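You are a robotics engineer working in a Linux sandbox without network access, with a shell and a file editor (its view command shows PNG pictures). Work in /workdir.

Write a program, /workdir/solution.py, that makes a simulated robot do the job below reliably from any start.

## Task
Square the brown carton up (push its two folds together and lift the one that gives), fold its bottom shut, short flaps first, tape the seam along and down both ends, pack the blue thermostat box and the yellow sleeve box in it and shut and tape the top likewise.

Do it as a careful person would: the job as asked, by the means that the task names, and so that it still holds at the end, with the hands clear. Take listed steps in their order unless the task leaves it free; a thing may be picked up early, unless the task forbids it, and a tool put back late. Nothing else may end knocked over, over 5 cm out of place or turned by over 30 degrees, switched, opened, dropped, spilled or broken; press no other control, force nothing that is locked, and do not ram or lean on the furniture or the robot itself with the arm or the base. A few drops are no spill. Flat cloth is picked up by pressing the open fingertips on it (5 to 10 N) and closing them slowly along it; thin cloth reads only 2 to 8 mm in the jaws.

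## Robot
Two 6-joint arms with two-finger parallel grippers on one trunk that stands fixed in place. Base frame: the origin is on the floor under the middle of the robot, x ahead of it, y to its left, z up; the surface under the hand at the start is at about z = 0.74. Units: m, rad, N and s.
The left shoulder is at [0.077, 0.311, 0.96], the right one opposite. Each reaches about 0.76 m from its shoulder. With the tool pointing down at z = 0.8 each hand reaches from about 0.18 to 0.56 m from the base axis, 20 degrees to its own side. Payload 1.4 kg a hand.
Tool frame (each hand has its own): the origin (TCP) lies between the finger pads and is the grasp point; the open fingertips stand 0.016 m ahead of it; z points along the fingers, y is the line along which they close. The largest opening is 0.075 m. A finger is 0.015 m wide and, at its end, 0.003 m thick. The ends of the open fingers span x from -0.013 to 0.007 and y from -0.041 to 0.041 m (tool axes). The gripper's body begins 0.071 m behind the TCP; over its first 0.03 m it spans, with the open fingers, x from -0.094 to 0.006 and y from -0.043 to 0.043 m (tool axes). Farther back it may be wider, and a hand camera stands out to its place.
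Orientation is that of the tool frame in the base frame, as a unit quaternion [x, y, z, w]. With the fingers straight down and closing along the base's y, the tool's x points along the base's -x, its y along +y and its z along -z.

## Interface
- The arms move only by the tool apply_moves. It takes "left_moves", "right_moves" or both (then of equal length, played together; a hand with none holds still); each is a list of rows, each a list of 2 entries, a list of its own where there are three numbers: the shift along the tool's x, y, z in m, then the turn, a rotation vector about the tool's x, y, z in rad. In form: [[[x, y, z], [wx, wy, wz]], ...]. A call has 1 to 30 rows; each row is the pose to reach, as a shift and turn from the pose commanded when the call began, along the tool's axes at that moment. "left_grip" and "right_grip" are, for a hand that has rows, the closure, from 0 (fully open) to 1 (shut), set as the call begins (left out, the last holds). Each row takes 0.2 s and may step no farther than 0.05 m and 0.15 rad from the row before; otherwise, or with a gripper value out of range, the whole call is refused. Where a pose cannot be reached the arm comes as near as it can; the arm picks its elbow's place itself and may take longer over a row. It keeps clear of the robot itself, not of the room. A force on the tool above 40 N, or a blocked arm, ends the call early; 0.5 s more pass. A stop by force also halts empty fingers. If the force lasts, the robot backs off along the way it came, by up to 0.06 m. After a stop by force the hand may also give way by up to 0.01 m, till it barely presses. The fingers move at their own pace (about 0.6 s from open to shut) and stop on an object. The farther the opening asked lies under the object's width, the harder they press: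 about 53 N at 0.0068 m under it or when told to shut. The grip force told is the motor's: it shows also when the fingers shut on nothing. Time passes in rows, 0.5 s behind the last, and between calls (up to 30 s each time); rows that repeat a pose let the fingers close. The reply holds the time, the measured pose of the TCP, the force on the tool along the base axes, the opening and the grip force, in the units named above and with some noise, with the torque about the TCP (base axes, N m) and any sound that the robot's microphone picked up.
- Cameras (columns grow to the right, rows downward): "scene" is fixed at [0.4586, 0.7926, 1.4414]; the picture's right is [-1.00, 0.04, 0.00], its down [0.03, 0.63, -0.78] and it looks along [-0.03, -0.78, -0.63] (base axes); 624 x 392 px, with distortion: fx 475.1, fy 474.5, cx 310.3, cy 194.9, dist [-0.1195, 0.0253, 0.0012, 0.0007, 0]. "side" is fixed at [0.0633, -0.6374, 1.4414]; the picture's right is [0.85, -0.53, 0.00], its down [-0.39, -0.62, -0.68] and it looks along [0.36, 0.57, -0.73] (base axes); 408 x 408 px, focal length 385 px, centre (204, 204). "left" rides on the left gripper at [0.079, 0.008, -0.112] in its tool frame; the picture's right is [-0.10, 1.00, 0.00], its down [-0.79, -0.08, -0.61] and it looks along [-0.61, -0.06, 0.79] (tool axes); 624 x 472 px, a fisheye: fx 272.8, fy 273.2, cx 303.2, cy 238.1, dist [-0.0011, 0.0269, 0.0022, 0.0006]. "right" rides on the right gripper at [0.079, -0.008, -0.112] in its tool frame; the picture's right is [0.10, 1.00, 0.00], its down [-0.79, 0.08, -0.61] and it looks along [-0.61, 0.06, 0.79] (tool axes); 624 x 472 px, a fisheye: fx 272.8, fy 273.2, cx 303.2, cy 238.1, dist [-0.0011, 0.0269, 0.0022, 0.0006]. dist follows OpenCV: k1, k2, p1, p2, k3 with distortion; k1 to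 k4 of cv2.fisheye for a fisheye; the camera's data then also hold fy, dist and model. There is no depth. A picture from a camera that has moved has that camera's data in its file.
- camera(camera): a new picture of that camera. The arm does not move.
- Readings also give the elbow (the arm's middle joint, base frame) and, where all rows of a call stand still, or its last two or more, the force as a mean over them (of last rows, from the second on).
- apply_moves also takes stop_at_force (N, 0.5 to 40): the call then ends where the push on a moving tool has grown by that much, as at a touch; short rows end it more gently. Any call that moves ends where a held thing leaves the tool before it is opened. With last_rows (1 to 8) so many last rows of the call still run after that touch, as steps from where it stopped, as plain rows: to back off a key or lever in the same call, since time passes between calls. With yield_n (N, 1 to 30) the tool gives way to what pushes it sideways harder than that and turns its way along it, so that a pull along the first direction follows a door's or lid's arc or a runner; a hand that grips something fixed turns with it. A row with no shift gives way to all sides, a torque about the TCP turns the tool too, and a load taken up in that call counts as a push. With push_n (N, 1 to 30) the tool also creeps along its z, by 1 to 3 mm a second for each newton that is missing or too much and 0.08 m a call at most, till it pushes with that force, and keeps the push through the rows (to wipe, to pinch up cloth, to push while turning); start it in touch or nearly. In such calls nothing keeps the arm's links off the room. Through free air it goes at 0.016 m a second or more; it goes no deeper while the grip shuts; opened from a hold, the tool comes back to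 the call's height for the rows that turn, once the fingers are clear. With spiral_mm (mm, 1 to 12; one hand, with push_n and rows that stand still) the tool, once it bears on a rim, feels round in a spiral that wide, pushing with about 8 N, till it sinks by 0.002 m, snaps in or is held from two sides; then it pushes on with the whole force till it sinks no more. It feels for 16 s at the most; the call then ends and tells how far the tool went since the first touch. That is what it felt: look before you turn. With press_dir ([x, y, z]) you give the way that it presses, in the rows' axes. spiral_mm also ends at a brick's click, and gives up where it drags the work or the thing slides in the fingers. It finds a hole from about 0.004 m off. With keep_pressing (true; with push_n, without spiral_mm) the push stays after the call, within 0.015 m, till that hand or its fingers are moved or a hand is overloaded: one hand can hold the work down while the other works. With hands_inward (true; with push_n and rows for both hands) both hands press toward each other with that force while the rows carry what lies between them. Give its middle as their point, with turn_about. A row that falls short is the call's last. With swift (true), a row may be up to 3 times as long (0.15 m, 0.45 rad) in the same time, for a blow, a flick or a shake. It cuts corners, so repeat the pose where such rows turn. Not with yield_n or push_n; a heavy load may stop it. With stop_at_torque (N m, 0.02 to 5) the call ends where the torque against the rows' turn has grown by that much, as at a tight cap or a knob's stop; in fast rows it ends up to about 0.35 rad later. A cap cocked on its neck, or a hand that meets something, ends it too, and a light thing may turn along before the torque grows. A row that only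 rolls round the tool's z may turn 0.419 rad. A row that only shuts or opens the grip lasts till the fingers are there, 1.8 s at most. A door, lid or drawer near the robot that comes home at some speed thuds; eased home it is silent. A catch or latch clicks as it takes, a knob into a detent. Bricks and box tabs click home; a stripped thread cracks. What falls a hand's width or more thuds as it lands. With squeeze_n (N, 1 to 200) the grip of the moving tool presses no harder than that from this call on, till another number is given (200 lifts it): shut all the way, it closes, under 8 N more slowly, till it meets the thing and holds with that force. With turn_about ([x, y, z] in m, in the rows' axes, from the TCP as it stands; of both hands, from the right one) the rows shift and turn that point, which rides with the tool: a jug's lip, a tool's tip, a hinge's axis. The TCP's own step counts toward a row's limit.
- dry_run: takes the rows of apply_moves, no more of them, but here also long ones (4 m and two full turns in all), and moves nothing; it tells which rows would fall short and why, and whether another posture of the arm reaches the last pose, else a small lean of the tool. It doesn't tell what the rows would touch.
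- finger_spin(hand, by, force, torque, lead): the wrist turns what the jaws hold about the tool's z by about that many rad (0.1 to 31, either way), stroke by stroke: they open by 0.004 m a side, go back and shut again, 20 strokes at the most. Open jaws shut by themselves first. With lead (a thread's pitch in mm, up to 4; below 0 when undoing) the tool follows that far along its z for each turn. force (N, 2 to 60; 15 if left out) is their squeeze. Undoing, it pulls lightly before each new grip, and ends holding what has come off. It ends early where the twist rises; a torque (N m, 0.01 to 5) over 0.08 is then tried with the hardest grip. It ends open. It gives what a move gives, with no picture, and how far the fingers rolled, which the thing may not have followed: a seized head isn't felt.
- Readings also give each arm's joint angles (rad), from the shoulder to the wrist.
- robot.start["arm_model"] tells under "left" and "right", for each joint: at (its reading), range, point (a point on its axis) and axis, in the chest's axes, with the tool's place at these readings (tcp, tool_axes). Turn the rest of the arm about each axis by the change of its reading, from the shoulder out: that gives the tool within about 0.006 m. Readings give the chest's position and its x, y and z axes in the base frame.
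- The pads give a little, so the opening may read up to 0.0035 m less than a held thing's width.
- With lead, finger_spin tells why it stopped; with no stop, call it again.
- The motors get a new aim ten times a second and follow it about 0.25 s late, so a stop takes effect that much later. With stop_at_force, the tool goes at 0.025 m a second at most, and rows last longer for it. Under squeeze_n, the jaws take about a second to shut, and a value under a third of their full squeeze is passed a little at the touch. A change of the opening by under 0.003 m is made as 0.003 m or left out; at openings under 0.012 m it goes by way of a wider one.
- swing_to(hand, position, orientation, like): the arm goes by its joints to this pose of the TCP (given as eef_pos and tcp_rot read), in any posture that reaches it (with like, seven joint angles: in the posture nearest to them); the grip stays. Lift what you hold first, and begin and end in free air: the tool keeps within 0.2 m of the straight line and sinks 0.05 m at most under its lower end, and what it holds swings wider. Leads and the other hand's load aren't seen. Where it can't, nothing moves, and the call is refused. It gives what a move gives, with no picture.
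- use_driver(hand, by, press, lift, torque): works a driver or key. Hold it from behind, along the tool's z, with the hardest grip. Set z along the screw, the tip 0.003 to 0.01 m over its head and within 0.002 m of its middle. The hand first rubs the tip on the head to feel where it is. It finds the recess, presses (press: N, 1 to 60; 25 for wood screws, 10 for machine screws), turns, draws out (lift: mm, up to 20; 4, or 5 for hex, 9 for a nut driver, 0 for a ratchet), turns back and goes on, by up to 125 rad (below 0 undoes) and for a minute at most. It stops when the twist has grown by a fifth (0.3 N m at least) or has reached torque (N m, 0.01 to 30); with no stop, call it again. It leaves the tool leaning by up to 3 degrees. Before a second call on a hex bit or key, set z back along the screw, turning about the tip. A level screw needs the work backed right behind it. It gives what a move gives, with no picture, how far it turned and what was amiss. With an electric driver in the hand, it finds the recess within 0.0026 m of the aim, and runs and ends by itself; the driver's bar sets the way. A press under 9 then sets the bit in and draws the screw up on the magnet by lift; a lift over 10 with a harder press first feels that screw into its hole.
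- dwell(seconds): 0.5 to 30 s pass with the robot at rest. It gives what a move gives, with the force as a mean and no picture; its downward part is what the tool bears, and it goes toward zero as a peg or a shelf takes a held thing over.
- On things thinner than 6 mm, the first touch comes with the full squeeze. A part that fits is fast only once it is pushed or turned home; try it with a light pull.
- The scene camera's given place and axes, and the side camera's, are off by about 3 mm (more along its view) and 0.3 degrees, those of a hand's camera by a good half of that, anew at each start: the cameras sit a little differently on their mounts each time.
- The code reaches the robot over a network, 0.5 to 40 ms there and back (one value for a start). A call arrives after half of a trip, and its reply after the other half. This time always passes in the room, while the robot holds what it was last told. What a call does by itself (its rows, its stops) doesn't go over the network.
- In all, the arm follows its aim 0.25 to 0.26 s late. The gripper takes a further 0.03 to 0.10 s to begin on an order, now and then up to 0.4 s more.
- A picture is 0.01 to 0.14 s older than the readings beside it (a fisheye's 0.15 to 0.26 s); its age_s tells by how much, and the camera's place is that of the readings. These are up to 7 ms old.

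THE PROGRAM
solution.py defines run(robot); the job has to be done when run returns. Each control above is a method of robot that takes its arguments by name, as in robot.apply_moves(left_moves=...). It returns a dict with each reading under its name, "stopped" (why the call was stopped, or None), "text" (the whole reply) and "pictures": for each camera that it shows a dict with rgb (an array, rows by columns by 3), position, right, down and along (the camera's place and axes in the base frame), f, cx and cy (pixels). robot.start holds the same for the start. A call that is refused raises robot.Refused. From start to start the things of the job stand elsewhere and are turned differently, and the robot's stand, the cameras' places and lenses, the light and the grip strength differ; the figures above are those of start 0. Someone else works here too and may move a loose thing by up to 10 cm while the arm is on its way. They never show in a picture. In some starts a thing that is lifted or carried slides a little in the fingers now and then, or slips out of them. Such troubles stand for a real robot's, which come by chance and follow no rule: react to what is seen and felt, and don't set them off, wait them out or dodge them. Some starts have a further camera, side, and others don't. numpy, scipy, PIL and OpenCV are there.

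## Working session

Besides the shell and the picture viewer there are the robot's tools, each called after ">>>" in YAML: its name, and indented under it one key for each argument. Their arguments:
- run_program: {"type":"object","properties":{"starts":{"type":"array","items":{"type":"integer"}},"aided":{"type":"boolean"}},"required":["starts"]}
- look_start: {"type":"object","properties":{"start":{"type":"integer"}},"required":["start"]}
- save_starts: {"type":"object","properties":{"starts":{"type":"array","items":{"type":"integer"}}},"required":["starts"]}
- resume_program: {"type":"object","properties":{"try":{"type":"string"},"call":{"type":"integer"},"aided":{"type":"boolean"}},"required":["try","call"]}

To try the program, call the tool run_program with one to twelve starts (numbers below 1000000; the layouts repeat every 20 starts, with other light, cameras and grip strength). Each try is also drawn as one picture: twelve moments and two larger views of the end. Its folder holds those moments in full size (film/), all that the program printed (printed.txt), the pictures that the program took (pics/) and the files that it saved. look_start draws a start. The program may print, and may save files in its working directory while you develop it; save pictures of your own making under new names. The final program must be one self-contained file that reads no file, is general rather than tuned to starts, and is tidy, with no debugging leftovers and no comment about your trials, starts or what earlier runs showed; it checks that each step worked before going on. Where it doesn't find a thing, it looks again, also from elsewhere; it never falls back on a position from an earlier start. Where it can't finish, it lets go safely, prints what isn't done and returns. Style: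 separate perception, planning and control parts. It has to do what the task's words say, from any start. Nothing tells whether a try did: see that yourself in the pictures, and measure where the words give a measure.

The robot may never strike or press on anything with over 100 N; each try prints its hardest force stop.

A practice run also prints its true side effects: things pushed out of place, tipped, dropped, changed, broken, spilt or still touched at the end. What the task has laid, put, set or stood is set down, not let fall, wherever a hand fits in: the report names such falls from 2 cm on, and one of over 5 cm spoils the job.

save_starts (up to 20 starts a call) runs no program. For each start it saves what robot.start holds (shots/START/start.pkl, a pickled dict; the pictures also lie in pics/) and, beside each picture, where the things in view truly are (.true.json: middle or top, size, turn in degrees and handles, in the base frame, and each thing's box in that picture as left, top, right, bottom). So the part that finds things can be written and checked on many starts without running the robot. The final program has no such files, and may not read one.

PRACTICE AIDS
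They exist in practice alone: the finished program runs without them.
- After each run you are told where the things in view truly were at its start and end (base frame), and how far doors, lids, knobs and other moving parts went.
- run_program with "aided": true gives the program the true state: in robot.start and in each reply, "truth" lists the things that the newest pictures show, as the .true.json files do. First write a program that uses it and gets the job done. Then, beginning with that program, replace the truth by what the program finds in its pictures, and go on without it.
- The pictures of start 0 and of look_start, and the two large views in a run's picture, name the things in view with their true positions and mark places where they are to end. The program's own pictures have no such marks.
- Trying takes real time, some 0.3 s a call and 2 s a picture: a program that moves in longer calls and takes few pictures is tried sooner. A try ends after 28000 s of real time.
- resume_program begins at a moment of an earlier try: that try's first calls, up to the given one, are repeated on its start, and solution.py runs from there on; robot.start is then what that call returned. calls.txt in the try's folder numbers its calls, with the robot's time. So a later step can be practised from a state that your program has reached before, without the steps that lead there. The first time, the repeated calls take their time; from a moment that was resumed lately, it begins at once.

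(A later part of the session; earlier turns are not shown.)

```bash
cd /workdir && cat src/a_geom.py src/b_things.py
```

```text
"""Erects a carton, packs two boxes in it and tapes it shut, with two arms.

The parts are geometry, perception, planning, control and the steps of the job.
Places are in the base frame, in metres and newtons. Angles that are written out are degrees.
"""
import re
from contextlib import suppress
from itertools import product

import cv2
import numpy as np
from scipy.optimize import least_squares
from scipy.spatial.transform import Rotation

# ---------------------------------------------------------------------------------------------
# Geometry
# ---------------------------------------------------------------------------------------------

DEG = np.pi / 180
TABLE = 0.74
X, Y, Z = np.eye(3)
DOWN = np.diag([-1.0, 1.0, -1.0])
HANDS = ("left", "right")
SIDE = {"left": 1.0, "right": -1.0}
OTHER = {"left": "right", "right": "left"}


class Trouble(Exception):
    """A step did not work."""


def unit(v):
    v = np.asarray(v, float)
    return v / (np.linalg.norm(v, axis=-1, keepdims=True) + 1e-12)


def about(axis, angle):
    """Rotations about a coordinate axis (0, 1 or 2), for an angle or an array of them in rad."""
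    i, j = (axis + 1) % 3, (axis + 2) % 3
    R = np.zeros(np.shape(angle) + (3, 3))
    R[..., axis, axis] = 1
    R[..., i, i] = R[..., j, j] = np.cos(angle)
    R[..., j, i] = np.sin(angle)
    R[..., i, j] = -R[..., j, i]
    return R


def rx(degrees):
    return about(0, degrees * DEG)


def ry(degrees):
    return about(1, degrees * DEG)


def rz(degrees):
    return about(2, degrees * DEG)


def sin(degrees):
    return np.sin(degrees * DEG)


def cos(degrees):
    return np.cos(degrees * DEG)


def wrap(degrees, period=360):
    return (degrees + period / 2) % period - period / 2


def from_rotvec(w):
    return Rotation.from_rotvec(w).as_matrix()


def to_rotvec(R):
    return Rotation.from_matrix(R).as_rotvec()


def frame(z, x):
    """The rotation with this z axis whose x axis is nearest to the one given."""
    z = unit(z)
    x = unit(np.asarray(x, float) - z * (z @ x))
    return np.column_stack([x, np.cross(z, x), z])


def heading(azimuth, dip=0.0):
    return np.array([cos(azimuth) * cos(dip), sin(azimuth) * cos(dip), -sin(dip)])


class Pose:
    """A place and an orientation; pose @ other composes poses or carries points."""

    def __init__(self, p=(0, 0, 0), R=np.eye(3)):
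        self.p, self.R = np.array(p, float), np.array(R, float)

    def __matmul__(self, other):
        if isinstance(other, Pose):
            return Pose(self.p + self.R @ other.p, self.R @ other.R)
        return self.p + np.asarray(other, float) @ self.R.T

    def inv(self):
        return Pose(-self.R.T @ self.p, self.R.T)

    def shifted(self, d):
        return Pose(self.p + d, self.R)

    def raised(self, dz):
        return self.shifted(Z * dz)

    def backed(self, distance):
        return self.shifted(-self.R[:, 2] * distance)

    def toward(self, other, share):
        turn = to_rotvec(self.R.T @ other.R)
        return Pose(self.p + share * (other.p - self.p), self.R @ from_rotvec(share * turn))

    def apart(self, other):
        """Distance and angle in degrees between two poses."""
        turn = np.linalg.norm(to_rotvec(self.R.T @ other.R))
        return np.linalg.norm(self.p - other.p), turn / DEG

    def near(self, other, distance, angle):
        return bool(np.all(np.less(self.apart(other), (distance, angle))))

    @property
    def yaw(self):
        return np.arctan2(self.R[1, 0], self.R[0, 0]) / DEG


def on_table(x, y, yaw, z=0.0):
    return Pose([x, y, TABLE + z], rz(yaw))


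# An arm has six joints, counted without the fixed third reading.

JOINT_LOW = np.array([-2.583, -1.535, 0.49, -1.535, 0.035, -2.059])
JOINT_HIGH = np.array([3.019, 2.059, 3.054, 1.535, 3.106, 2.059])
UPPER_ARM = np.array([0, 0, 0.264])
FOREARM = np.array([0.245, 0, 0.06])
WRIST = np.array([0, 0, -0.074])
HAND = np.array([0.044, 0, 0.1663])
FINGERTIP = np.array([0, 0, 0.016])
OPEN, AJAR = 0.075, 0.6
MOTOR_STIFFNESS = np.array([120, 120, 120, 13, 13, 10])
CARRYING_STIFFNESS = np.array([300, 300, 400, 14.5, 14.5, 9])
LINK_GIVE = np.array([0, 0.05, 0.06, 0.35, 0.5, 0]) * DEG
# How far an arm may truly be from its readings: joint angles, base, camera place, camera axes.
ARM_DOUBTS = np.array([0.5, 0.7, 0.6, 4, 1.6, 4] + [0.003] * 3 + [0.0017] * 3 + [0.2] * 3)


def row_of_spheres(a, b, count, radius):
    return [(*p, radius) for p in np.linspace(a, b, count)]


# The arm's bulk, as spheres (x, y, z, radius) in the frames of its links.
LINK_SPHERES = (
    np.array(row_of_spheres((0, 0, 0.05), UPPER_ARM, 5, 0.042)),
    np.array(row_of_spheres((0, 0.018, 0), (0.06, 0.018, 0.06), 2, 0.04)
             + row_of_spheres((0, -0.018, 0), (0.06, -0.018, 0.06), 2, 0.04)
             + row_of_spheres((0.1, 0, 0.06), FOREARM, 5, 0.034)),
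    np.array(row_of_spheres((0, 0, 0), WRIST, 3, 0.037) + [(0.05, 0, -0.074, 0.03)]))
BODY_SPHERES = np.array(
    [(x, y, -0.088, 0.021) for x in (-0.074, -0.044, -0.014) for y in (-0.024, 0.024)]
    + row_of_spheres((-0.044, 0, -0.12), (-0.044, 0, -0.175), 3, 0.033)
    + row_of_spheres((0.005, 0, -0.143), (0.055, 0, -0.132), 3, 0.009)
    + [(0.086, 0, -0.128, 0.021)])
FINGER_SPHERES = np.array([
    (0, 0.002, 0.009, 0.007), (-0.008, 0.006, -0.008, 0.011), (-0.008, 0.011, -0.03, 0.014),
    (-0.032, 0.011, -0.032, 0.013), (-0.011, 0.015, -0.055, 0.017),
    (-0.044, 0.015, -0.053, 0.017), (-0.078, 0.015, -0.056, 0.017)])


def hand_spheres(opening):
    finger = FINGER_SPHERES + [0, opening / 2, 0, 0]
    return np.vstack([finger, finger * [1, -1, 1, 1], BODY_SPHERES])


def nudged(pose, change):
    """A pose shifted (m) and turned (degrees) along its own axes."""
    return pose @ Pose(change[:3], from_rotvec(change[3:] * DEG))


def joint_margin(q):
    return np.minimum(q - JOINT_LOW, JOINT_HIGH - q).min(axis=-1)


class Arm:
    """An arm's kinematics in terms of its readings. Without errors (see ARM_DOUBTS) it is the
    ideal arm that the robot itself reckons with; with them, the arm as it truly stands."""

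    def __init__(self, hand, errors=None):
        self.hand, self.sign = hand, -SIDE[hand]
        self.base = np.array([0.06, 0.3 * SIDE[hand], 0.96])
        self.offsets, self.give, self.mount_error = np.zeros(6), np.zeros(6), np.zeros(6)
        if errors is not None:
            # The readings' place is true at the arm's home, whatever the joints' errors are.
            home = Pose([0.35, 0.3 * SIDE[hand], 0.95], DOWN)
            q = self.joints(home)
            self.offsets, self.give, self.mount_error = errors[:6] * DEG, LINK_GIVE, errors[9:]
            self.base = self.base + home.p - self.tool(q).p + errors[6:9]

    def links(self, q):
        """Origins and rotations of upper arm, forearm, wrist and tool, for arrays of angles."""
        q, s = np.asarray(q, float) + self.offsets, self.sign
        waist = about(2, s * q[..., 0])
        upper = waist @ about(1, q[..., 1])
        fore = upper @ about(1, q[..., 2] - np.pi / 2)
        wrist = fore @ about(1, q[..., 3] - np.pi / 2)
        tool = wrist @ about(0, -s * (q[..., 4] - np.pi / 2)) @ about(2, -s * q[..., 5]) @ DOWN
        shoulder = self.base + 0.02 * waist[..., 0]
        elbow = shoulder + upper @ UPPER_ARM
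        bend = elbow + fore @ FOREARM
        return (shoulder, upper), (elbow, fore), (bend, wrist), (
            bend + wrist @ WRIST + tool @ HAND, tool)

    def torques(self, q, loads):
        """Joint torques with which the hand exerts these (force, point) loads."""
        (shoulder, upper), (elbow, _), (bend, wrist), (_, tool) = self.links(q)
        s, centre = self.sign, bend + wrist @ WRIST
        points = np.array([self.base, shoulder, elbow, bend, centre, centre])
        axes = np.array([s * Z, *[upper[:, 1]] * 3, -s * wrist[:, 0], s * tool[:, 2]])
        return sum((np.cross(at - points, force) * axes).sum(axis=1) for force, at in loads)

    def sag(self, q):
        """How far the links give under the arm's own weight."""
        if not self.give.any():
            return 0
        tcp, tool = self.links(q)[3]
        torques = self.torques(q, [(-7 * Z, tcp + tool @ [-0.04, 0, -0.095])])
        return self.give * torques * [0, 3.9, 1.7, 1.5, 1, 0]

    def tool(self, q):
        return Pose(*self.links(q + self.sag(q))[3])

    def camera(self, q, mount):
        return nudged(self.tool(q) @ mount, self.mount_error)

    def joints(self, pose):
        """Elbow-up readings for a tool pose; beyond reach the elbow is overstretched."""
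        centre = pose.p - pose.R @ HAND - self.base
        waist = np.arctan2(centre[1], centre[0])
        M = about(2, -waist) @ pose.R @ DOWN
        pitch = np.arctan2(M[0, 2], M[2, 2])
        sway, roll = -np.arcsin(np.clip(M[1, 2], -1, 1)), np.arctan2(M[1, 0], M[1, 1])
        out = np.hypot(centre[0], centre[1]) - 0.02 - WRIST[2] * np.sin(pitch)
        up = centre[2] - WRIST[2] * np.cos(pitch)
        a, b = UPPER_ARM[2], np.linalg.norm(FOREARM)
        stretch = (out * out + up * up - a * a - b * b) / (2 * a * b)
        bend = np.arccos(np.clip(stretch, -1, 1)) - max(stretch - 1, 0)
        shoulder = np.arctan2(out, up) - np.arctan2(b * np.sin(bend), a + b * np.cos(bend))
        elbow, s = bend + np.arctan2(FOREARM[2], FOREARM[0]), self.sign
        q = np.array([s * waist, shoulder, elbow, pitch - shoulder - elbow + np.pi,
                      np.pi / 2 - s * sway, -s * roll]) - self.offsets
        return q - self.sag(q)

    def margin(self, q):
        """How far the joints are from their limits, in rad."""
        return np.minimum(joint_margin(q), joint_margin(q + self.offsets))

    def reach(self, pose):
        """Readings for a pose. At the end of a joint's range the tool leans to get to its place."""
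        q = self.joints(pose)
        if self.margin(q) > 0.02:
            return q
        low = JOINT_LOW + 0.02 + np.maximum(-self.offsets, 0)
        high = JOINT_HIGH - 0.02 - np.maximum(self.offsets, 0)

        def miss(q):
            tool = self.tool(q)
            return np.concatenate([tool.p - pose.p, 0.03 * to_rotvec(pose.R.T @ tool.R)])

        q = least_squares(miss, np.clip(q, low + 0.001, high - 0.001), bounds=(low, high)).x
        distance, angle = self.tool(q).apart(pose)
        if angle > 3: log("lean", self.hand, pose.p, distance, angle) #dev
        if distance > 0.015 or angle > 25:
            raise Trouble(f"a pose is out of the {self.hand} arm's reach")
        return q

    def spheres(self, q, tool_spheres):
        """Centres (..., n, 3) and radii (n) of the arm with the given spheres on its tool."""
        groups = LINK_SPHERES + (tool_spheres,)
        centres = [origin[..., None, :] + group[:, :3] @ np.swapaxes(R, -1, -2)
                   for (origin, R), group in zip(self.links(q), groups)]
        return np.concatenate(centres, axis=-2), np.concatenate([g[:, 3] for g in groups])


IDEAL = {hand: Arm(hand) for hand in HANDS}


class Block:
    """A box with its pose at the middle."""

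    def __init__(self, pose, size):
        self.pose, self.half = pose, np.array(size, float) / 2

    def distance(self, points):
        beyond = np.abs((points - self.pose.p) @ self.pose.R) - self.half
        return np.linalg.norm(np.maximum(beyond, 0), axis=-1) + np.minimum(beyond.max(axis=-1), 0)

    def corners(self):
        signs = [(x, y, z) for x in (-1, 1) for y in (-1, 1) for z in (-1, 1)]
        return self.pose @ (self.half * signs)

    def grown(self, border):
        return Block(self.pose, 2 * (self.half + border))

    def spheres(self):
        """Spheres (x, y, z, radius) that roughly fill it."""
        radius = np.clip(self.half.min(), 0.01, 0.02)
        reaches = np.maximum(self.half - 0.8 * radius, 0)
        grid = product(*[np.linspace(-r, r, int(np.ceil(1.2 * r / radius - 0.3)) + 1) * (r > radius / 4)
                         for r in reaches])
        return np.array([(*(self.pose @ point), radius) for point in grid])


SHELF = Block(Pose([0.045, 0, 0.825]), [0.254, 0.864, 0.062])
MAST = Block(Pose([-0.06, 0, 1.3]), [0.07, 0.07, 0.9])


# ---------------------------------------------------------------------------------------------
# The things of the job, as sets of blocks with a few named measures
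# ---------------------------------------------------------------------------------------------

class Thing:
    """Something on the table or, with the tool's pose as its origin, in a hand.

    Its measures are attributes; but() gives a changed copy. blocks() are the parts that have its
    colour, solids() all that an arm could run into. 'doubts' tells which measures may have changed
    since it was last seen, and by about how much; 'play' tells the same while it is in a hand.
    """

    origin = Pose(Z * TABLE)
    x = y = z = yaw = pitch = roll = 0.0
    doubts = {"x": 0.02, "y": 0.02, "yaw": 8}

    def __init__(self, **measures):
        self.__dict__.update(measures)

    def but(self, **measures):
        return type(self)(**{**self.__dict__, **measures})

    @property
    def base(self):
        turn = rz(self.yaw) @ ry(self.pitch) @ rx(self.roll)
        return self.origin @ Pose([self.x, self.y, self.z], turn)

    def at(self, pose):
        """A copy with its base at this pose."""
        local = self.origin.inv() @ pose
        angles = Rotation.from_matrix(local.R).as_euler("ZYX", degrees=True)
        return self.but(**dict(zip(("x", "y", "z", "yaw", "pitch", "roll"), [*local.p, *angles])))

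    def moved_from(self, other):
        """How far it lies from another estimate; a degree counts as 2 mm."""
        distance, angle = self.base.apart(other.base)
        return distance + 0.002 * angle

    def fallen(self):
        """The ways in which it may lie after a fall."""
        return [self]

    def solids(self):
        return self.blocks()

    def probes(self):
        """Points in its base frame, and whether they show its colour (1) or not (-1)."""
        blocks = self.blocks()
        areas = np.array([np.sort(block.half)[1:].prod() for block in blocks])
        rng = np.random.default_rng(0)
        points = [block.pose @ (block.half * 0.95 * np.sin(rng.uniform(-1.6, 1.6, (count, 3))))
                  for block, count in zip(blocks, np.ceil(70 * areas / areas.sum()).astype(int))]
        points = self.base.inv() @ np.vstack(points)
        return points, np.ones(len(points))


BOX_SIZE = np.array([0.135, 0.054, 0.04])


class Box(Thing):
    """One of the boxes to pack, with x along it."""

    on_side = False
    squeeze, weight, centre = 24, 2.0, Z * BOX_SIZE[2] / 2
    play = {"x": 0.012, "y": 0.002, "z": 0.008, "yaw": 2, "pitch": 10}

    @property
    def size(self):
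        return BOX_SIZE[[0, 2, 1]] if self.on_side else BOX_SIZE

    @property
    def thickness(self):
        return self.size[1]

    def fallen(self):
        return [self.but(on_side=False), self.but(on_side=True)]

    def blocks(self):
        return [Block(self.base @ Pose(Z * self.size[2] / 2), self.size)]


HANDLE, HANDLE_SIZE = np.array([-0.0888, -0.017, 0.029]), np.array([0.13, 0.0215, 0.032])
ROLL = np.array([0.0353, 0.0093, 0.029])
ROLLER = np.array([0.1415, -0.05, 0.029])
HUB_RADIUS = 0.0365


class Gun(Thing):
    """The tape gun, on its side, with x from the handle to the nose. It is known by its red."""

    name, colour = "tape gun", "red"
    thickness, squeeze, weight, centre = HANDLE_SIZE[1], 200, 5.0, np.array([0.018, 0, 0.029])
    play = {"x": 0.008, "y": 0.002, "z": 0.005, "yaw": 2, "pitch": 8, "roll": 2}

    def blocks(self):
        base, across = self.base, 2 * HUB_RADIUS * 0.987
        hub = [Block(base @ Pose(ROLL + Z * 0.023, rz(turn)), [across, across * 0.199, 0.001])
               for turn in np.arange(0, 180, 22.5)]
        return hub + [Block(base @ Pose(HANDLE), HANDLE_SIZE - 0.004 * (1 - axis)) for axis in (X, Y, Z)]

    def solids(self):
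        base = self.base
        roll = [Block(base @ Pose(ROLL, rz(turn)), [0.107, 0.044, 0.058]) for turn in (0, 45, 90, 135)]
        return roll + [Block(base @ Pose(HANDLE), HANDLE_SIZE),
                       Block(base @ Pose([0.113, -0.037, 0.029]), [0.081, 0.05, 0.058])]


class Leaflet(Thing):
    """The instruction board, leaning back from its foot. It is known by its brown drawings."""

    name, colour = "leaflet", "card"
    DRAWINGS = ((0.152, 0.195, 0.07, 0.05), (0.05, 0.195, 0.08, 0.03), (-0.15, 0.242, 0.06, 0.025),
                (0.057, 0.087, 0.06, 0.02), (-0.043, 0.075, 0.075, 0.05),
                (-0.145, 0.067, 0.085, 0.062))
    BLANKS = [(0, y, z) for y in np.linspace(-0.19, 0.19, 9) for z in (0.015, 0.14, 0.285)]

    @property
    def board(self):
        return self.base @ Pose(R=ry(28))

    def blocks(self):
        return [Block(self.board @ Pose([0, y, z]), [0.001, width, height])
                for y, z, width, height in self.DRAWINGS]

    def solids(self):
        return [Block(self.board @ Pose([0.01, 0, 0.152]), [0.024, 0.42, 0.304]),
                Block(self.base @ Pose([0.135, 0, 0.07]), [0.12, 0.42, 0.14])]

    def probes(self):
        points, signs = super().probes()
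        blanks = self.base.inv() @ self.board @ self.BLANKS
        return np.vstack([points, blanks]), np.concatenate([signs, -np.ones(len(blanks))])


LENGTH, WIDTH, HEIGHT, FLAP, CARD = 0.21, 0.15, 0.101, 0.075, 0.0036
FLAPS = ("near", "left", "far", "right")


class Carton(Thing):
    """The tube of four walls with its flaps.

    Its own frame has x across, y along the seam and z along the tube, toward the four flaps that
    are being worked on. These are named as seen from the robot and bent inward by so many degrees;
    'under' is the bend of the four at the other end. 'wall' is 90 when it is square. It lies with
    its z toward the robot, or stands.
    """

    lying, wall, under, sway = False, 90.0, 0.0, 0.0
    near = left = far = right = 0.0
    name, colour = "carton", "card"

    @property
    def upright(self):
        return self.under > 45 and not self.lying

    @property
    def doubts(self):
        loose = {name: 8 for name in FLAPS if getattr(self, name) < 90}
        doubts = dict(Thing.doubts) if self.lying else {**Thing.doubts, **loose}
        if self.under < 45 and not self.lying:
            doubts["sway"] = 3
        if self.under < 45 and self.wall > 5 and loose:
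            doubts["wall"] = 11
        return doubts

    @property
    def pose(self):
        if self.lying:
            return self.base @ Pose(Z * (CARD + WIDTH * sin(self.wall) / 2), ry(-90))
        below = FLAP if self.under < 45 else CARD / 2
        return self.base @ Pose(Z * below, ry(self.sway)) @ Pose(Z * HEIGHT / 2)

    @property
    def rim(self):
        """The frame at the middle of the long flaps' hinges."""
        return self.pose @ Pose(Z * HEIGHT / 2)

    def walls(self):
        """For each wall its length and its frame: x outward, y along it."""
        h, s = WIDTH * sin(self.wall) / 2, WIDTH * cos(self.wall) / 2
        walls = {"near": (LENGTH, (-h, s), 180), "far": (LENGTH, (h, -s), 0),
                 "left": (WIDTH, (0, LENGTH / 2), self.wall),
                 "right": (WIDTH, (0, -LENGTH / 2), self.wall + 180)}
        pose = self.pose
        return {name: (length, pose @ Pose([*at, 0], rz(turn)) @ Pose(X * CARD / 2))
                for name, (length, at, turn) in walls.items()}

    def hinge(self, name):
        """The frame on a flap's hinge: x outward, z along the unbent flap."""
        length, wall = self.walls()[name]
        return wall @ Pose(Z * (HEIGHT / 2 - CARD * (length == WIDTH)))

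    def flap(self, name, bend):
        """The same frame, turned with the flap."""
        return self.hinge(name) @ Pose(R=ry(-bend))

    def sheared(self, wall, fixed):
        """A copy with another wall angle, in which the named wall has stayed in its place."""
        other = self.but(wall=wall)
        shift = self.walls()[fixed][1].p - other.walls()[fixed][1].p
        return other.but(x=self.x + shift[0], y=self.y + shift[1])

    def sprung(self):
        """A copy in which folded flaps have sprung back."""
        return self.but(**{name: min(getattr(self, name), 48.0) for name in FLAPS})

    def blocks(self):
        blocks = []
        for name, (length, wall) in self.walls().items():
            half = HEIGHT / 2 - CARD * (length == WIDTH)
            blocks.append(Block(wall, [CARD, length, 2 * half]))
            for end, bend in ((np.eye(3), getattr(self, name)), (rx(180), self.under)):
                hinge = wall @ Pose(end[:, 2] * half, end @ ry(-bend))
                blocks.append(Block(hinge @ Pose(Z * FLAP / 2), [CARD, length - 0.005, FLAP]))
        return blocks

    def hull(self):
        """One block round it."""
        pose = self.pose
        corners = pose.inv() @ np.vstack([block.corners() for block in self.blocks()])
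        low, high = corners.min(axis=0), corners.max(axis=0)
        return Block(pose @ Pose((low + high) / 2), high - low)
```

```bash
cd /workdir && cat src/d_plan.py src/e_control.py src/f_cell.py
```

```text
# ---------------------------------------------------------------------------------------------
# Planning
# ---------------------------------------------------------------------------------------------

WANTED_GAP = 0.025
MAST_ZONE = MAST.grown(0.018)


class Room:
    """What one arm has to keep clear of: the table, the robot, blocks and the other arm, which is
    given as its room and its joint angles."""

    def __init__(self, arm, tool_spheres, blocks, other=None):
        self.arm, self.tool_spheres, self.blocks, self.other = arm, tool_spheres, blocks, other

    def true_and_reckoned(self, q):
        """The arm's spheres as it truly stands with what it holds, and as the robot reckons them."""
        return (self.arm.spheres(q, self.tool_spheres),
                IDEAL[self.arm.hand].spheres(q, self.tool_spheres[:len(hand_spheres(0))]))

    def gap(self, q, table=TABLE):
        """The least distance to anything, for arrays of joint angles."""
        true, reckoned = own = self.true_and_reckoned(q)
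        gaps = [(true[0][..., 2] - true[1]).min(axis=-1) - table]
        for (centres, radii), blocks in ((true, self.blocks + [SHELF]), (reckoned, [SHELF, MAST_ZONE])):
            gaps += [(block.distance(centres) - radii).min(axis=-1) for block in blocks]
        if self.other:
            gaps.append(gap_between(own, self.other[0].true_and_reckoned(self.other[1])))
        return np.min(gaps, axis=0)

    def gap_to(self, q, other, other_q):
        return gap_between(self.true_and_reckoned(q), other.true_and_reckoned(other_q))


def gap_between(one_arm, other_arm):
    gaps = []
    for (a, a_radii), (b, b_radii) in zip(one_arm, other_arm):
        squares = ((a ** 2).sum(axis=-1)[..., None] + (b ** 2).sum(axis=-1)[..., None, :]
                   - 2 * a @ np.swapaxes(b, -1, -2))
        apart = np.sqrt(np.maximum(squares, 0)) - a_radii[:, None] - b_radii
        gaps.append(apart.min(axis=(-1, -2)))
    return np.minimum(*gaps)


def ease(rooms, ways):
    """How easily the arms take their poses, stage by stage: the least of all gaps (the fingers may
    touch the table) and of the joints' margins, counted as gaps."""
    q = {hand: np.array([rooms[hand].arm.joints(pose) for pose in way]) for hand, way in ways.items()}
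    margin = min(rooms[hand].arm.margin(q[hand]).min() for hand in ways)
    worst = min(np.interp(margin, (-1, -0.12, 0.05, 1), (-0.03, 0, 0.005, 0.1)),
                *[rooms[hand].gap(q[hand], TABLE - 0.025).min() for hand in ways])
    if len(ways) == 2:
        worst = min(worst, rooms["left"].gap_to(q["left"], rooms["right"], q["right"]).min())
    return worst


def choose(options, rate, what, enough=0.02, least=0.0):
    """The first option that rates high enough, or else the best."""
    best, best_rating = None, least
    for option in options:
        rating = rate(option)
        if rating > best_rating:
            best, best_rating = option, rating
        if rating >= enough:
            break
    if best is None:
        raise Trouble(f"the arms have no room to {what}")
    log("choose", what, best if isinstance(best, tuple) and np.isscalar(best[0]) else "", round(best_rating, 3)) #dev
    return best


def sample_routes(knots, count):
    """Evenly spread joint angles (routes, count, 6) along routes (routes, knots, 6)."""
    legs = np.abs(np.diff(knots, axis=1)).max(axis=-1) + 1e-6
    marks = np.cumsum(legs, axis=1) - legs
    along = np.linspace(0, 1, count)[None] * legs.sum(axis=1)[:, None]
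    shares = np.clip((along[:, :, None] - marks[:, None]) / legs[:, None], 0, 1)
    return knots[:, :1] + shares @ np.diff(knots, axis=1)


def find_route(room, start, goal):
    """Joint-space knots from start to goal that keep clear, as short as a random search finds."""
    rng = np.random.default_rng(0)
    ends = [(q, room.gap(q) - 0.003) for q in (start, goal)]

    def slack(knots, count):
        q = sample_routes(knots, count)
        needed = WANTED_GAP
        for end, gap in ends:
            needed = np.minimum(needed, gap + 0.03 * np.abs(q - end).max(axis=-1))
        return (room.gap(q) - needed).min(axis=1)

    best = np.array([start, goal])
    best_slack = slack(best[None], 60)[0]
    for vias, spread in ((1, 0.2), (1, 0.45), (2, 0.3), (2, 0.55), (3, 0.4), (3, 0.7), (3, 0.15)):
        if best_slack >= 0:
            return best
        middle = sample_routes(best[None], vias + 2)[0]
        knots = middle + spread * rng.normal(size=(200, vias + 2, 6)) * [0.7, 0.7, 0.7, 1, 1, 1]
        knots = np.clip(knots, JOINT_LOW + 0.15, JOINT_HIGH - 0.15)
        knots[:, 0], knots[:, -1] = start, goal
        knots = knots[np.argsort(np.linalg.norm(np.diff(knots, axis=1), axis=-1).sum(axis=1))]
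        rough = slack(knots, 14)
        for k in np.argsort(-np.minimum(rough, 0), kind="stable")[:25]:
            fine = slack(knots[k:k + 1], 80)[0]
            if fine > best_slack:
                best, best_slack = knots[k], fine
            if best_slack >= 0:
                break
    if best_slack < -0.012:
        raise Trouble(f"there is no clear way for the {room.arm.hand} arm")
    return best


def viewpoints(room, mount, target, near=0.2, far=0.42, steepness=35, gap=0.045):
    """Clear postures in which the hand's camera has the target in view, above its fingers.
    Returns their joint angles and the camera's places."""
    low, high = [-1.2, -0.6, 0.7, -1.2, 0.35, -1.85], [1.3, 1.5, 2.4, 1.35, 2.8, 1.85]
    q = np.random.default_rng(0).uniform(low, high, (70000, 6))
    tcp, tool = room.arm.links(q)[3]
    places = tcp + tool @ mount.p
    distance = np.linalg.norm(target - places, axis=1)
    sight = np.einsum("nij,ni->nj", tool @ mount.R, unit(target - places))
    good = ((distance > near) & (distance < far) & (sight[:, 2] > 0.8)
            & (places[:, 2] - target[2] > distance * sin(steepness))
            & (np.abs(sight[:, 0]) < 0.4) & (np.abs(sight[:, 1] + 0.3) < 0.17))
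    q, places = q[good], places[good]
    clear = (room.gap(q) > gap) & np.isinf(cast(target, places - target, [SHELF]))
    if not clear.any():
        raise Trouble(f"the {room.arm.hand} hand finds no place to look from")
    return q[clear], places[clear]


def spread_out(postures, start, count):
    """Some postures that differ much from each other, each followed by the nearest."""
    chosen = [postures[np.argmin(np.linalg.norm(postures - start, axis=1))]]
    while len(chosen) < count:
        apart = np.linalg.norm(postures[:, None] - chosen, axis=-1).min(axis=1)
        chosen.append(postures[np.argmax(apart)])
    tour = [start]
    while chosen:
        tour.append(chosen.pop(np.argmin(np.linalg.norm(chosen - tour[-1], axis=1))))
    return tour[1:]


# ---------------------------------------------------------------------------------------------
# Control
# ---------------------------------------------------------------------------------------------

class Stopped(Trouble):
    """A move ended early."""


class Press(Pose):
    """A pose in which the hand exerts a force at a point."""

    def __init__(self, pose, force, point):
        super().__init__(pose.p, pose.R)
        self.loads = [(np.array(force, float), np.array(point, float))]


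class Body:
    """Both arms. Poses that go in and out are true ones; 'aims' are what the robot is told, which
    allow for the arms' errors and for how far their soft joints yield to loads."""

    def __init__(self, robot):
        self.robot, self.arms = robot, dict(IDEAL)
        self._read(robot.start)
        self.aims = dict(self.readings)
        self.closure = {hand: 1 - self.opening[hand] / OPEN for hand in HANDS}
        self.carried = {hand: [] for hand in HANDS}
        self.adrift, self.heard = set(), ""

    def _read(self, reply):
        self.readings = {hand: Pose(reply[hand + "_eef_pos"],
                                    Rotation.from_quat(reply[hand + "_tcp_rot"]).as_matrix())
                         for hand in HANDS}
        self.q = {hand: np.delete(reply[hand + "_joint angles"], 2) for hand in HANDS}
        self.opening = {hand: reply[hand + "_gripper_width"] for hand in HANDS}

    def pose(self, hand):
        return self.arms[hand].tool(self.q[hand])

    def lag(self, hand):
        """Distance and angle by which a hand is held back from its aim."""
        return self.aims[hand].apart(self.readings[hand])

    def spheres(self, hand):
        return self.arms[hand].spheres(self.q[hand], hand_spheres(self.opening[hand]))

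    def aim(self, hand, pose):
        arm = self.arms[hand]
        q = arm.reach(pose)
        weights = [(weight * Z, pose @ point) for weight, point in self.carried[hand]]
        q = (q + arm.torques(q, getattr(pose, "loads", [])) * (1 / MOTOR_STIFFNESS + arm.give)
             + arm.torques(q, weights) * (1 / CARRYING_STIFFNESS + arm.give))
        return IDEAL[hand].tool(np.clip(q, JOINT_LOW + 0.005, JOINT_HIGH - 0.005))

    def move(self, step=0.03, turn=7.0, rest=0, grip=None, warily=False, **ways):
        """Moves one hand or both, in step with each other, through the poses given under their
        names; each row is at most 'step' and 'turn' long. 'rest' rows let the arms settle."""
        ways = {hand: [self.aim(hand, pose) for pose in way] for hand, way in ways.items()}
        options = {"stop_at_force": 25} if warily else {}
        for _ in range(6):
            ways = self._play(self._rows(ways, step, turn, rest), grip, **options)
            if not any(ways.values()):
                return
        raise Stopped("a move stops again and again")

    def _rows(self, ways, step, turn, rest):
        rows, last = {hand: [] for hand in ways}, {hand: self.aims[hand] for hand in ways}
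        for k in range(max(map(len, ways.values()))):
            goals = {hand: way[min(k, len(way) - 1)] for hand, way in ways.items()}
            lengths = np.array([last[hand].apart(goals[hand]) for hand in ways]) / [step, turn]
            shares = np.linspace(0, 1, int(lengths.max()) + 2)[1:]
            for hand in ways:
                rows[hand] += [last[hand].toward(goals[hand], share) for share in shares]
            last = goals
        return {hand: rows[hand] + [last[hand]] * rest for hand in ways}

    def grip(self, hands, closure, squeeze=200, rows=4):
        """Sets the closure, from 0 (open) to 1 (shut), with the hands held still."""
        self._play({hand: [self.aims[hand]] * rows for hand in hands}, closure, squeeze_n=squeeze)

    def relax(self, hand):
        """Stops a hand from straining against what it holds."""
        self.move(rest=1, **{hand: [self.pose(hand)]})

    def _play(self, rows, closure, **options):
        """Returns the rows that are left after a stop that does no harm."""
        for first in range(0, len(next(iter(rows.values()))), 30):
            order = dict(options)
            for hand, poses in rows.items():
                steps = [self.aims[hand].inv() @ pose for pose in poses[first:first + 30]]
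                order[hand + "_moves"] = [[s.p.tolist(), to_rotvec(s.R).tolist()] for s in steps]
                if closure is not None:
                    order[hand + "_grip"] = self.closure[hand] = float(closure)
            try:
                reply = self.robot.apply_moves(**order)
            except self.robot.Refused as refusal:
                raise Trouble(f"a move was refused: {refusal}") from refusal
            self._read(reply)
            self.heard += "".join(line for line in reply["text"].splitlines() if "heard" in line)
            self.aims.update({hand: poses[:first + 30][-1] for hand, poses in rows.items()})
            log_move(self, rows, reply) #dev
            if reply["stopped"] or "out of reach" in reply["text"]:
                self.aims.update({hand: self.readings[hand] for hand in rows})
                self.adrift.update(rows)
                return self._after_stop(reply, {hand: poses[first:] for hand, poses in rows.items()})
        return {}

    def _after_stop(self, reply, rows):
        """It does no harm if a row falls just short, or if something that merely touched open
        jaws leaves them."""
        brushed = re.search(r"row (\d+) \((\w+) hand\): the held", reply["stopped"] or "")
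        short = re.search(r"row (\d+).*short by ([\d.]+) m and ([\d.]+) rad", reply["text"])
        if brushed and self.closure[brushed[2]] < 1:
            return {hand: poses[int(brushed[1]) - 1:] for hand, poses in rows.items()}
        if short and not reply["stopped"] and float(short[2]) < 0.012 and float(short[3]) < 0.15:
            done = int(short[1])
            if all(poses[done - 1].near(poses[-1], 0.001, 0.1) for poses in rows.values()):
                return {}
            return {hand: poses[done:] for hand, poses in rows.items()}
        raise Stopped(f"a move stopped: {reply['stopped'] or 'out of reach'}")

    def follow(self, hand, knots, grip=None, rest=3):
        """Runs through a joint-space route in free air."""
        count = int(np.abs(np.diff(knots, axis=0)).max(axis=1).sum() / 0.1) + 2
        way = [self.arms[hand].tool(q) for q in sample_routes(knots[None], count)[0][1:]]
        self.move(step=0.045, turn=8.3, rest=rest, grip=grip, **{hand: way})
        if hand in self.adrift and not self.carried[hand]:
            self.aims[hand] = self.readings[hand]
            self.adrift.discard(hand)


def camera_pose(data):
    return Pose(data["position"], frame(data["along"], data["right"]))


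class Eyes:
    """Takes pictures and knows where their cameras are."""

    def __init__(self, robot, body):
        self.robot, self.body = robot, body
        pictures = robot.start["pictures"]
        self.mounts = {hand: body.readings[hand].inv() @ camera_pose(pictures[hand])
                       for hand in HANDS}
        self.fixed = [name for name in pictures if name not in HANDS]

    def take(self, *names):
        return [self.develop(name, self.robot.camera(camera=name)["pictures"][name])
                for name in names]

    def develop(self, name, data):
        body = self.body
        spheres = [np.concatenate(part)
                   for part in zip(*[body.spheres(hand) for hand in HANDS if hand != name])]
        if name not in HANDS:
            return Picture(name, data, camera_pose(data), (0.003, 0.3), spheres)
        arm, mount = body.arms[name], self.mounts[name]
        q = IDEAL[name].joints(camera_pose(data) @ mount.inv())
        doubt = (0.005, 3.0) if arm is IDEAL[name] else (0.002, 0.4)
        picture = Picture(name, data, arm.camera(q, mount), doubt, spheres)
        picture.hide_gripper(arm.tool(q), body.opening[name])
        picture.joints, picture.mount = q, mount
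        return picture


UNKNOWN = Block(Pose([0.55, -0.2, TABLE]), [0.8, 1.4, 0.12])
RESTS = {hand: Pose([0.27, 0.47 * SIDE[hand], 1.0], rz(35 * SIDE[hand]) @ DOWN) for hand in HANDS}


class Cell:
    """The robot and what it knows of the table: moves that keep clear, looks that keep track."""

    def __init__(self, robot):
        self.body = Body(robot)
        self.eyes = Eyes(robot, self.body)
        self.things, self.alternatives, self.unknown = {}, [], [UNKNOWN]
        self.held, self.taken_from, self.homes = dict.fromkeys(HANDS), {}, {}
        self.engaged, self.lost, self.packed = set(), {}, []

    # Moving

    def obstacles(self, *ignored):
        return [block for name, thing in self.things.items() if name not in ignored
                for block in thing.solids()]

    def room(self, hand, ignored=(), opening=None, held=None, alone=False):
        body, held = self.body, held or self.held[hand]
        spheres = [hand_spheres(body.opening[hand] if opening is None else opening)]
        if held:
            spheres += [block.spheres() for block in held.but(origin=Pose()).solids()]
        other = None if alone else (self.room(OTHER[hand], alone=True), body.q[OTHER[hand]])
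        return Room(body.arms[hand], np.vstack(spheres), self.unknown + self.obstacles(*ignored), other)

    def rooms(self, *ignored, opening=0.0):
        """For planning: each arm's room without the other arm."""
        return {hand: self.room(hand, ignored, opening, alone=True) for hand in HANDS}

    def barred(self, hand, q):
        """Whether the other arm is in the way of these joint angles."""
        room = self.room(hand)
        return room.gap_to(q, *room.other) < WANTED_GAP

    def travel(self, hand, goal, grip=None):
        """Takes a hand to a pose, or to joint angles, by a clear way."""
        body = self.body
        q = body.arms[hand].reach(goal) if isinstance(goal, Pose) else goal
        if self.barred(hand, q):
            self.rest(OTHER[hand])
        room = self.room(hand, opening=None if grip is None else OPEN * (1 - grip))
        body.follow(hand, find_route(room, body.q[hand], q), grip)

    def take_up(self, stances, grip):
        """Takes the hands to their poses, first the one whose way is free."""
        arms = self.body.arms
        for hand in sorted(stances, key=lambda h: self.barred(h, arms[h].joints(stances[h]))):
            self.travel(hand, stances[hand], grip)

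    def rest(self, *hands):
        for hand in hands:
            if self.free(hand) and self.body.pose(hand).apart(RESTS[hand])[0] > 0.02:
                q = self.body.arms[hand].joints(RESTS[hand])
                self.body.follow(hand, find_route(self.room(hand), self.body.q[hand], q))

    def free(self, hand):
        return not self.held[hand] and hand not in self.engaged

    def go_to_view(self, hand, target, towards, **limits):
        """Takes the hand's camera near a place, to where it has the target in view."""
        q, places = viewpoints(self.room(hand), self.eyes.mounts[hand], np.array(target), **limits)
        cost = (np.linalg.norm(places - towards, axis=1)
                + 0.03 * np.linalg.norm(q - self.body.q[hand], axis=1))
        self.travel(hand, q[np.argmin(cost)])

    # Looking

    def view(self, hand, target, towards, **limits):
        self.go_to_view(hand, target, towards, **limits)
        return self.eyes.take(hand)

    def screen(self, pictures, name):
        """Tells the pictures what may hide the named thing."""
        blocks = self.obstacles(name)
        for hand, held in self.held.items():
            if held:
                blocks += held.but(origin=self.body.pose(hand)).solids()
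        for picture in pictures:
            picture.screens = [block.grown(0.006) for block in blocks]

    def measure(self, guesses, pictures, distance=0.14, turn=40):
        """Fits the best of some guesses at a thing, from where they are or else from wherever they
        are found near there. Returns nothing unless the pictures show it well."""
        self.screen(pictures, guesses[0].name)
        fits = [Fit(guess, guess.doubts, pictures) for guess in guesses]
        if max(fit.quality for fit in fits) < 0.8:
            fits += [Fit(search(guess, pictures, distance, turn)[0], guess.doubts, pictures)
                     for guess in guesses]
        fit = max(fits, key=lambda f: f.match.sum() * f.quality)
        log_fit(fit) #dev
        vague = max(fit.errors["x"], fit.errors["y"], 0.002 * fit.errors["yaw"]) > 0.006
        return None if vague or fit.quality < 0.55 else fit.thing

    def expect(self, carton, *others):
        """Notes what the carton is about to become. The next look also tries what it was."""
        self.alternatives = [self.things["carton"], *others]
        self.things["carton"] = carton

    def look(self, name, hands=HANDS):
        """Brings a thing up to date. If need be, the hands go where they see it better."""
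        guesses = [self.things[name]] + [t for t in self.alternatives if t.name == name]
        found = self.measure(guesses, self.eyes.take("scene", *hands))
        self.things[name] = found or self.seek(guesses, hands)
        self.alternatives = [t for t in self.alternatives if t.name != name]
        return self.things[name]

    def seek(self, guesses, hands=HANDS, distance=0.14, turn=40):
        """Looks for a thing from several sides until it is found."""
        middle = np.mean([block.pose.p for block in guesses[0].blocks()], axis=0)
        pictures = []
        for round_, azimuth in enumerate((100, 160, 60)):
            for hand in list(filter(self.free, hands)) or filter(self.free, HANDS):
                place = middle + 0.3 * heading(SIDE[hand] * azimuth, -50)
                with suppress(Trouble):
                    pictures += self.view(hand, middle, place, far=0.5)
            found = self.measure(guesses, pictures + self.eyes.take(*self.eyes.fixed),
                                 distance * (1 + round_), min(turn * (1 + round_ / 2), 180))
            if found:
                return found
            hands = HANDS
        raise Trouble(f"the {guesses[0].name} is not to be seen")

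    def approach(self, name, plan, grip, hands=None):
        """Takes the hands near a thing and looks at it from there, over again until it is where it
        was expected. plan(thing) gives the hands' stances and the details of what they are to do.
        Returns the thing and these details."""
        stances, details = plan(self.things[name])
        for _ in range(4):
            expected = self.things[name]
            self.take_up(stances, grip)
            thing = self.look(name, hands or tuple(stances))
            stances, details = plan(thing)
            if thing.moved_from(expected) < 0.02:
                self.take_up({hand: stance for hand, stance in stances.items()
                              if not self.body.pose(hand).near(stance, 0.03, 16)}, grip)
                return thing, details
        raise Trouble(f"the {name} does not stay in its place")


def from_first(ways):
    """A plan whose stances are the first poses of the hands' ways."""
    return {hand: way[0] for hand, way in ways.items()}, ways
```

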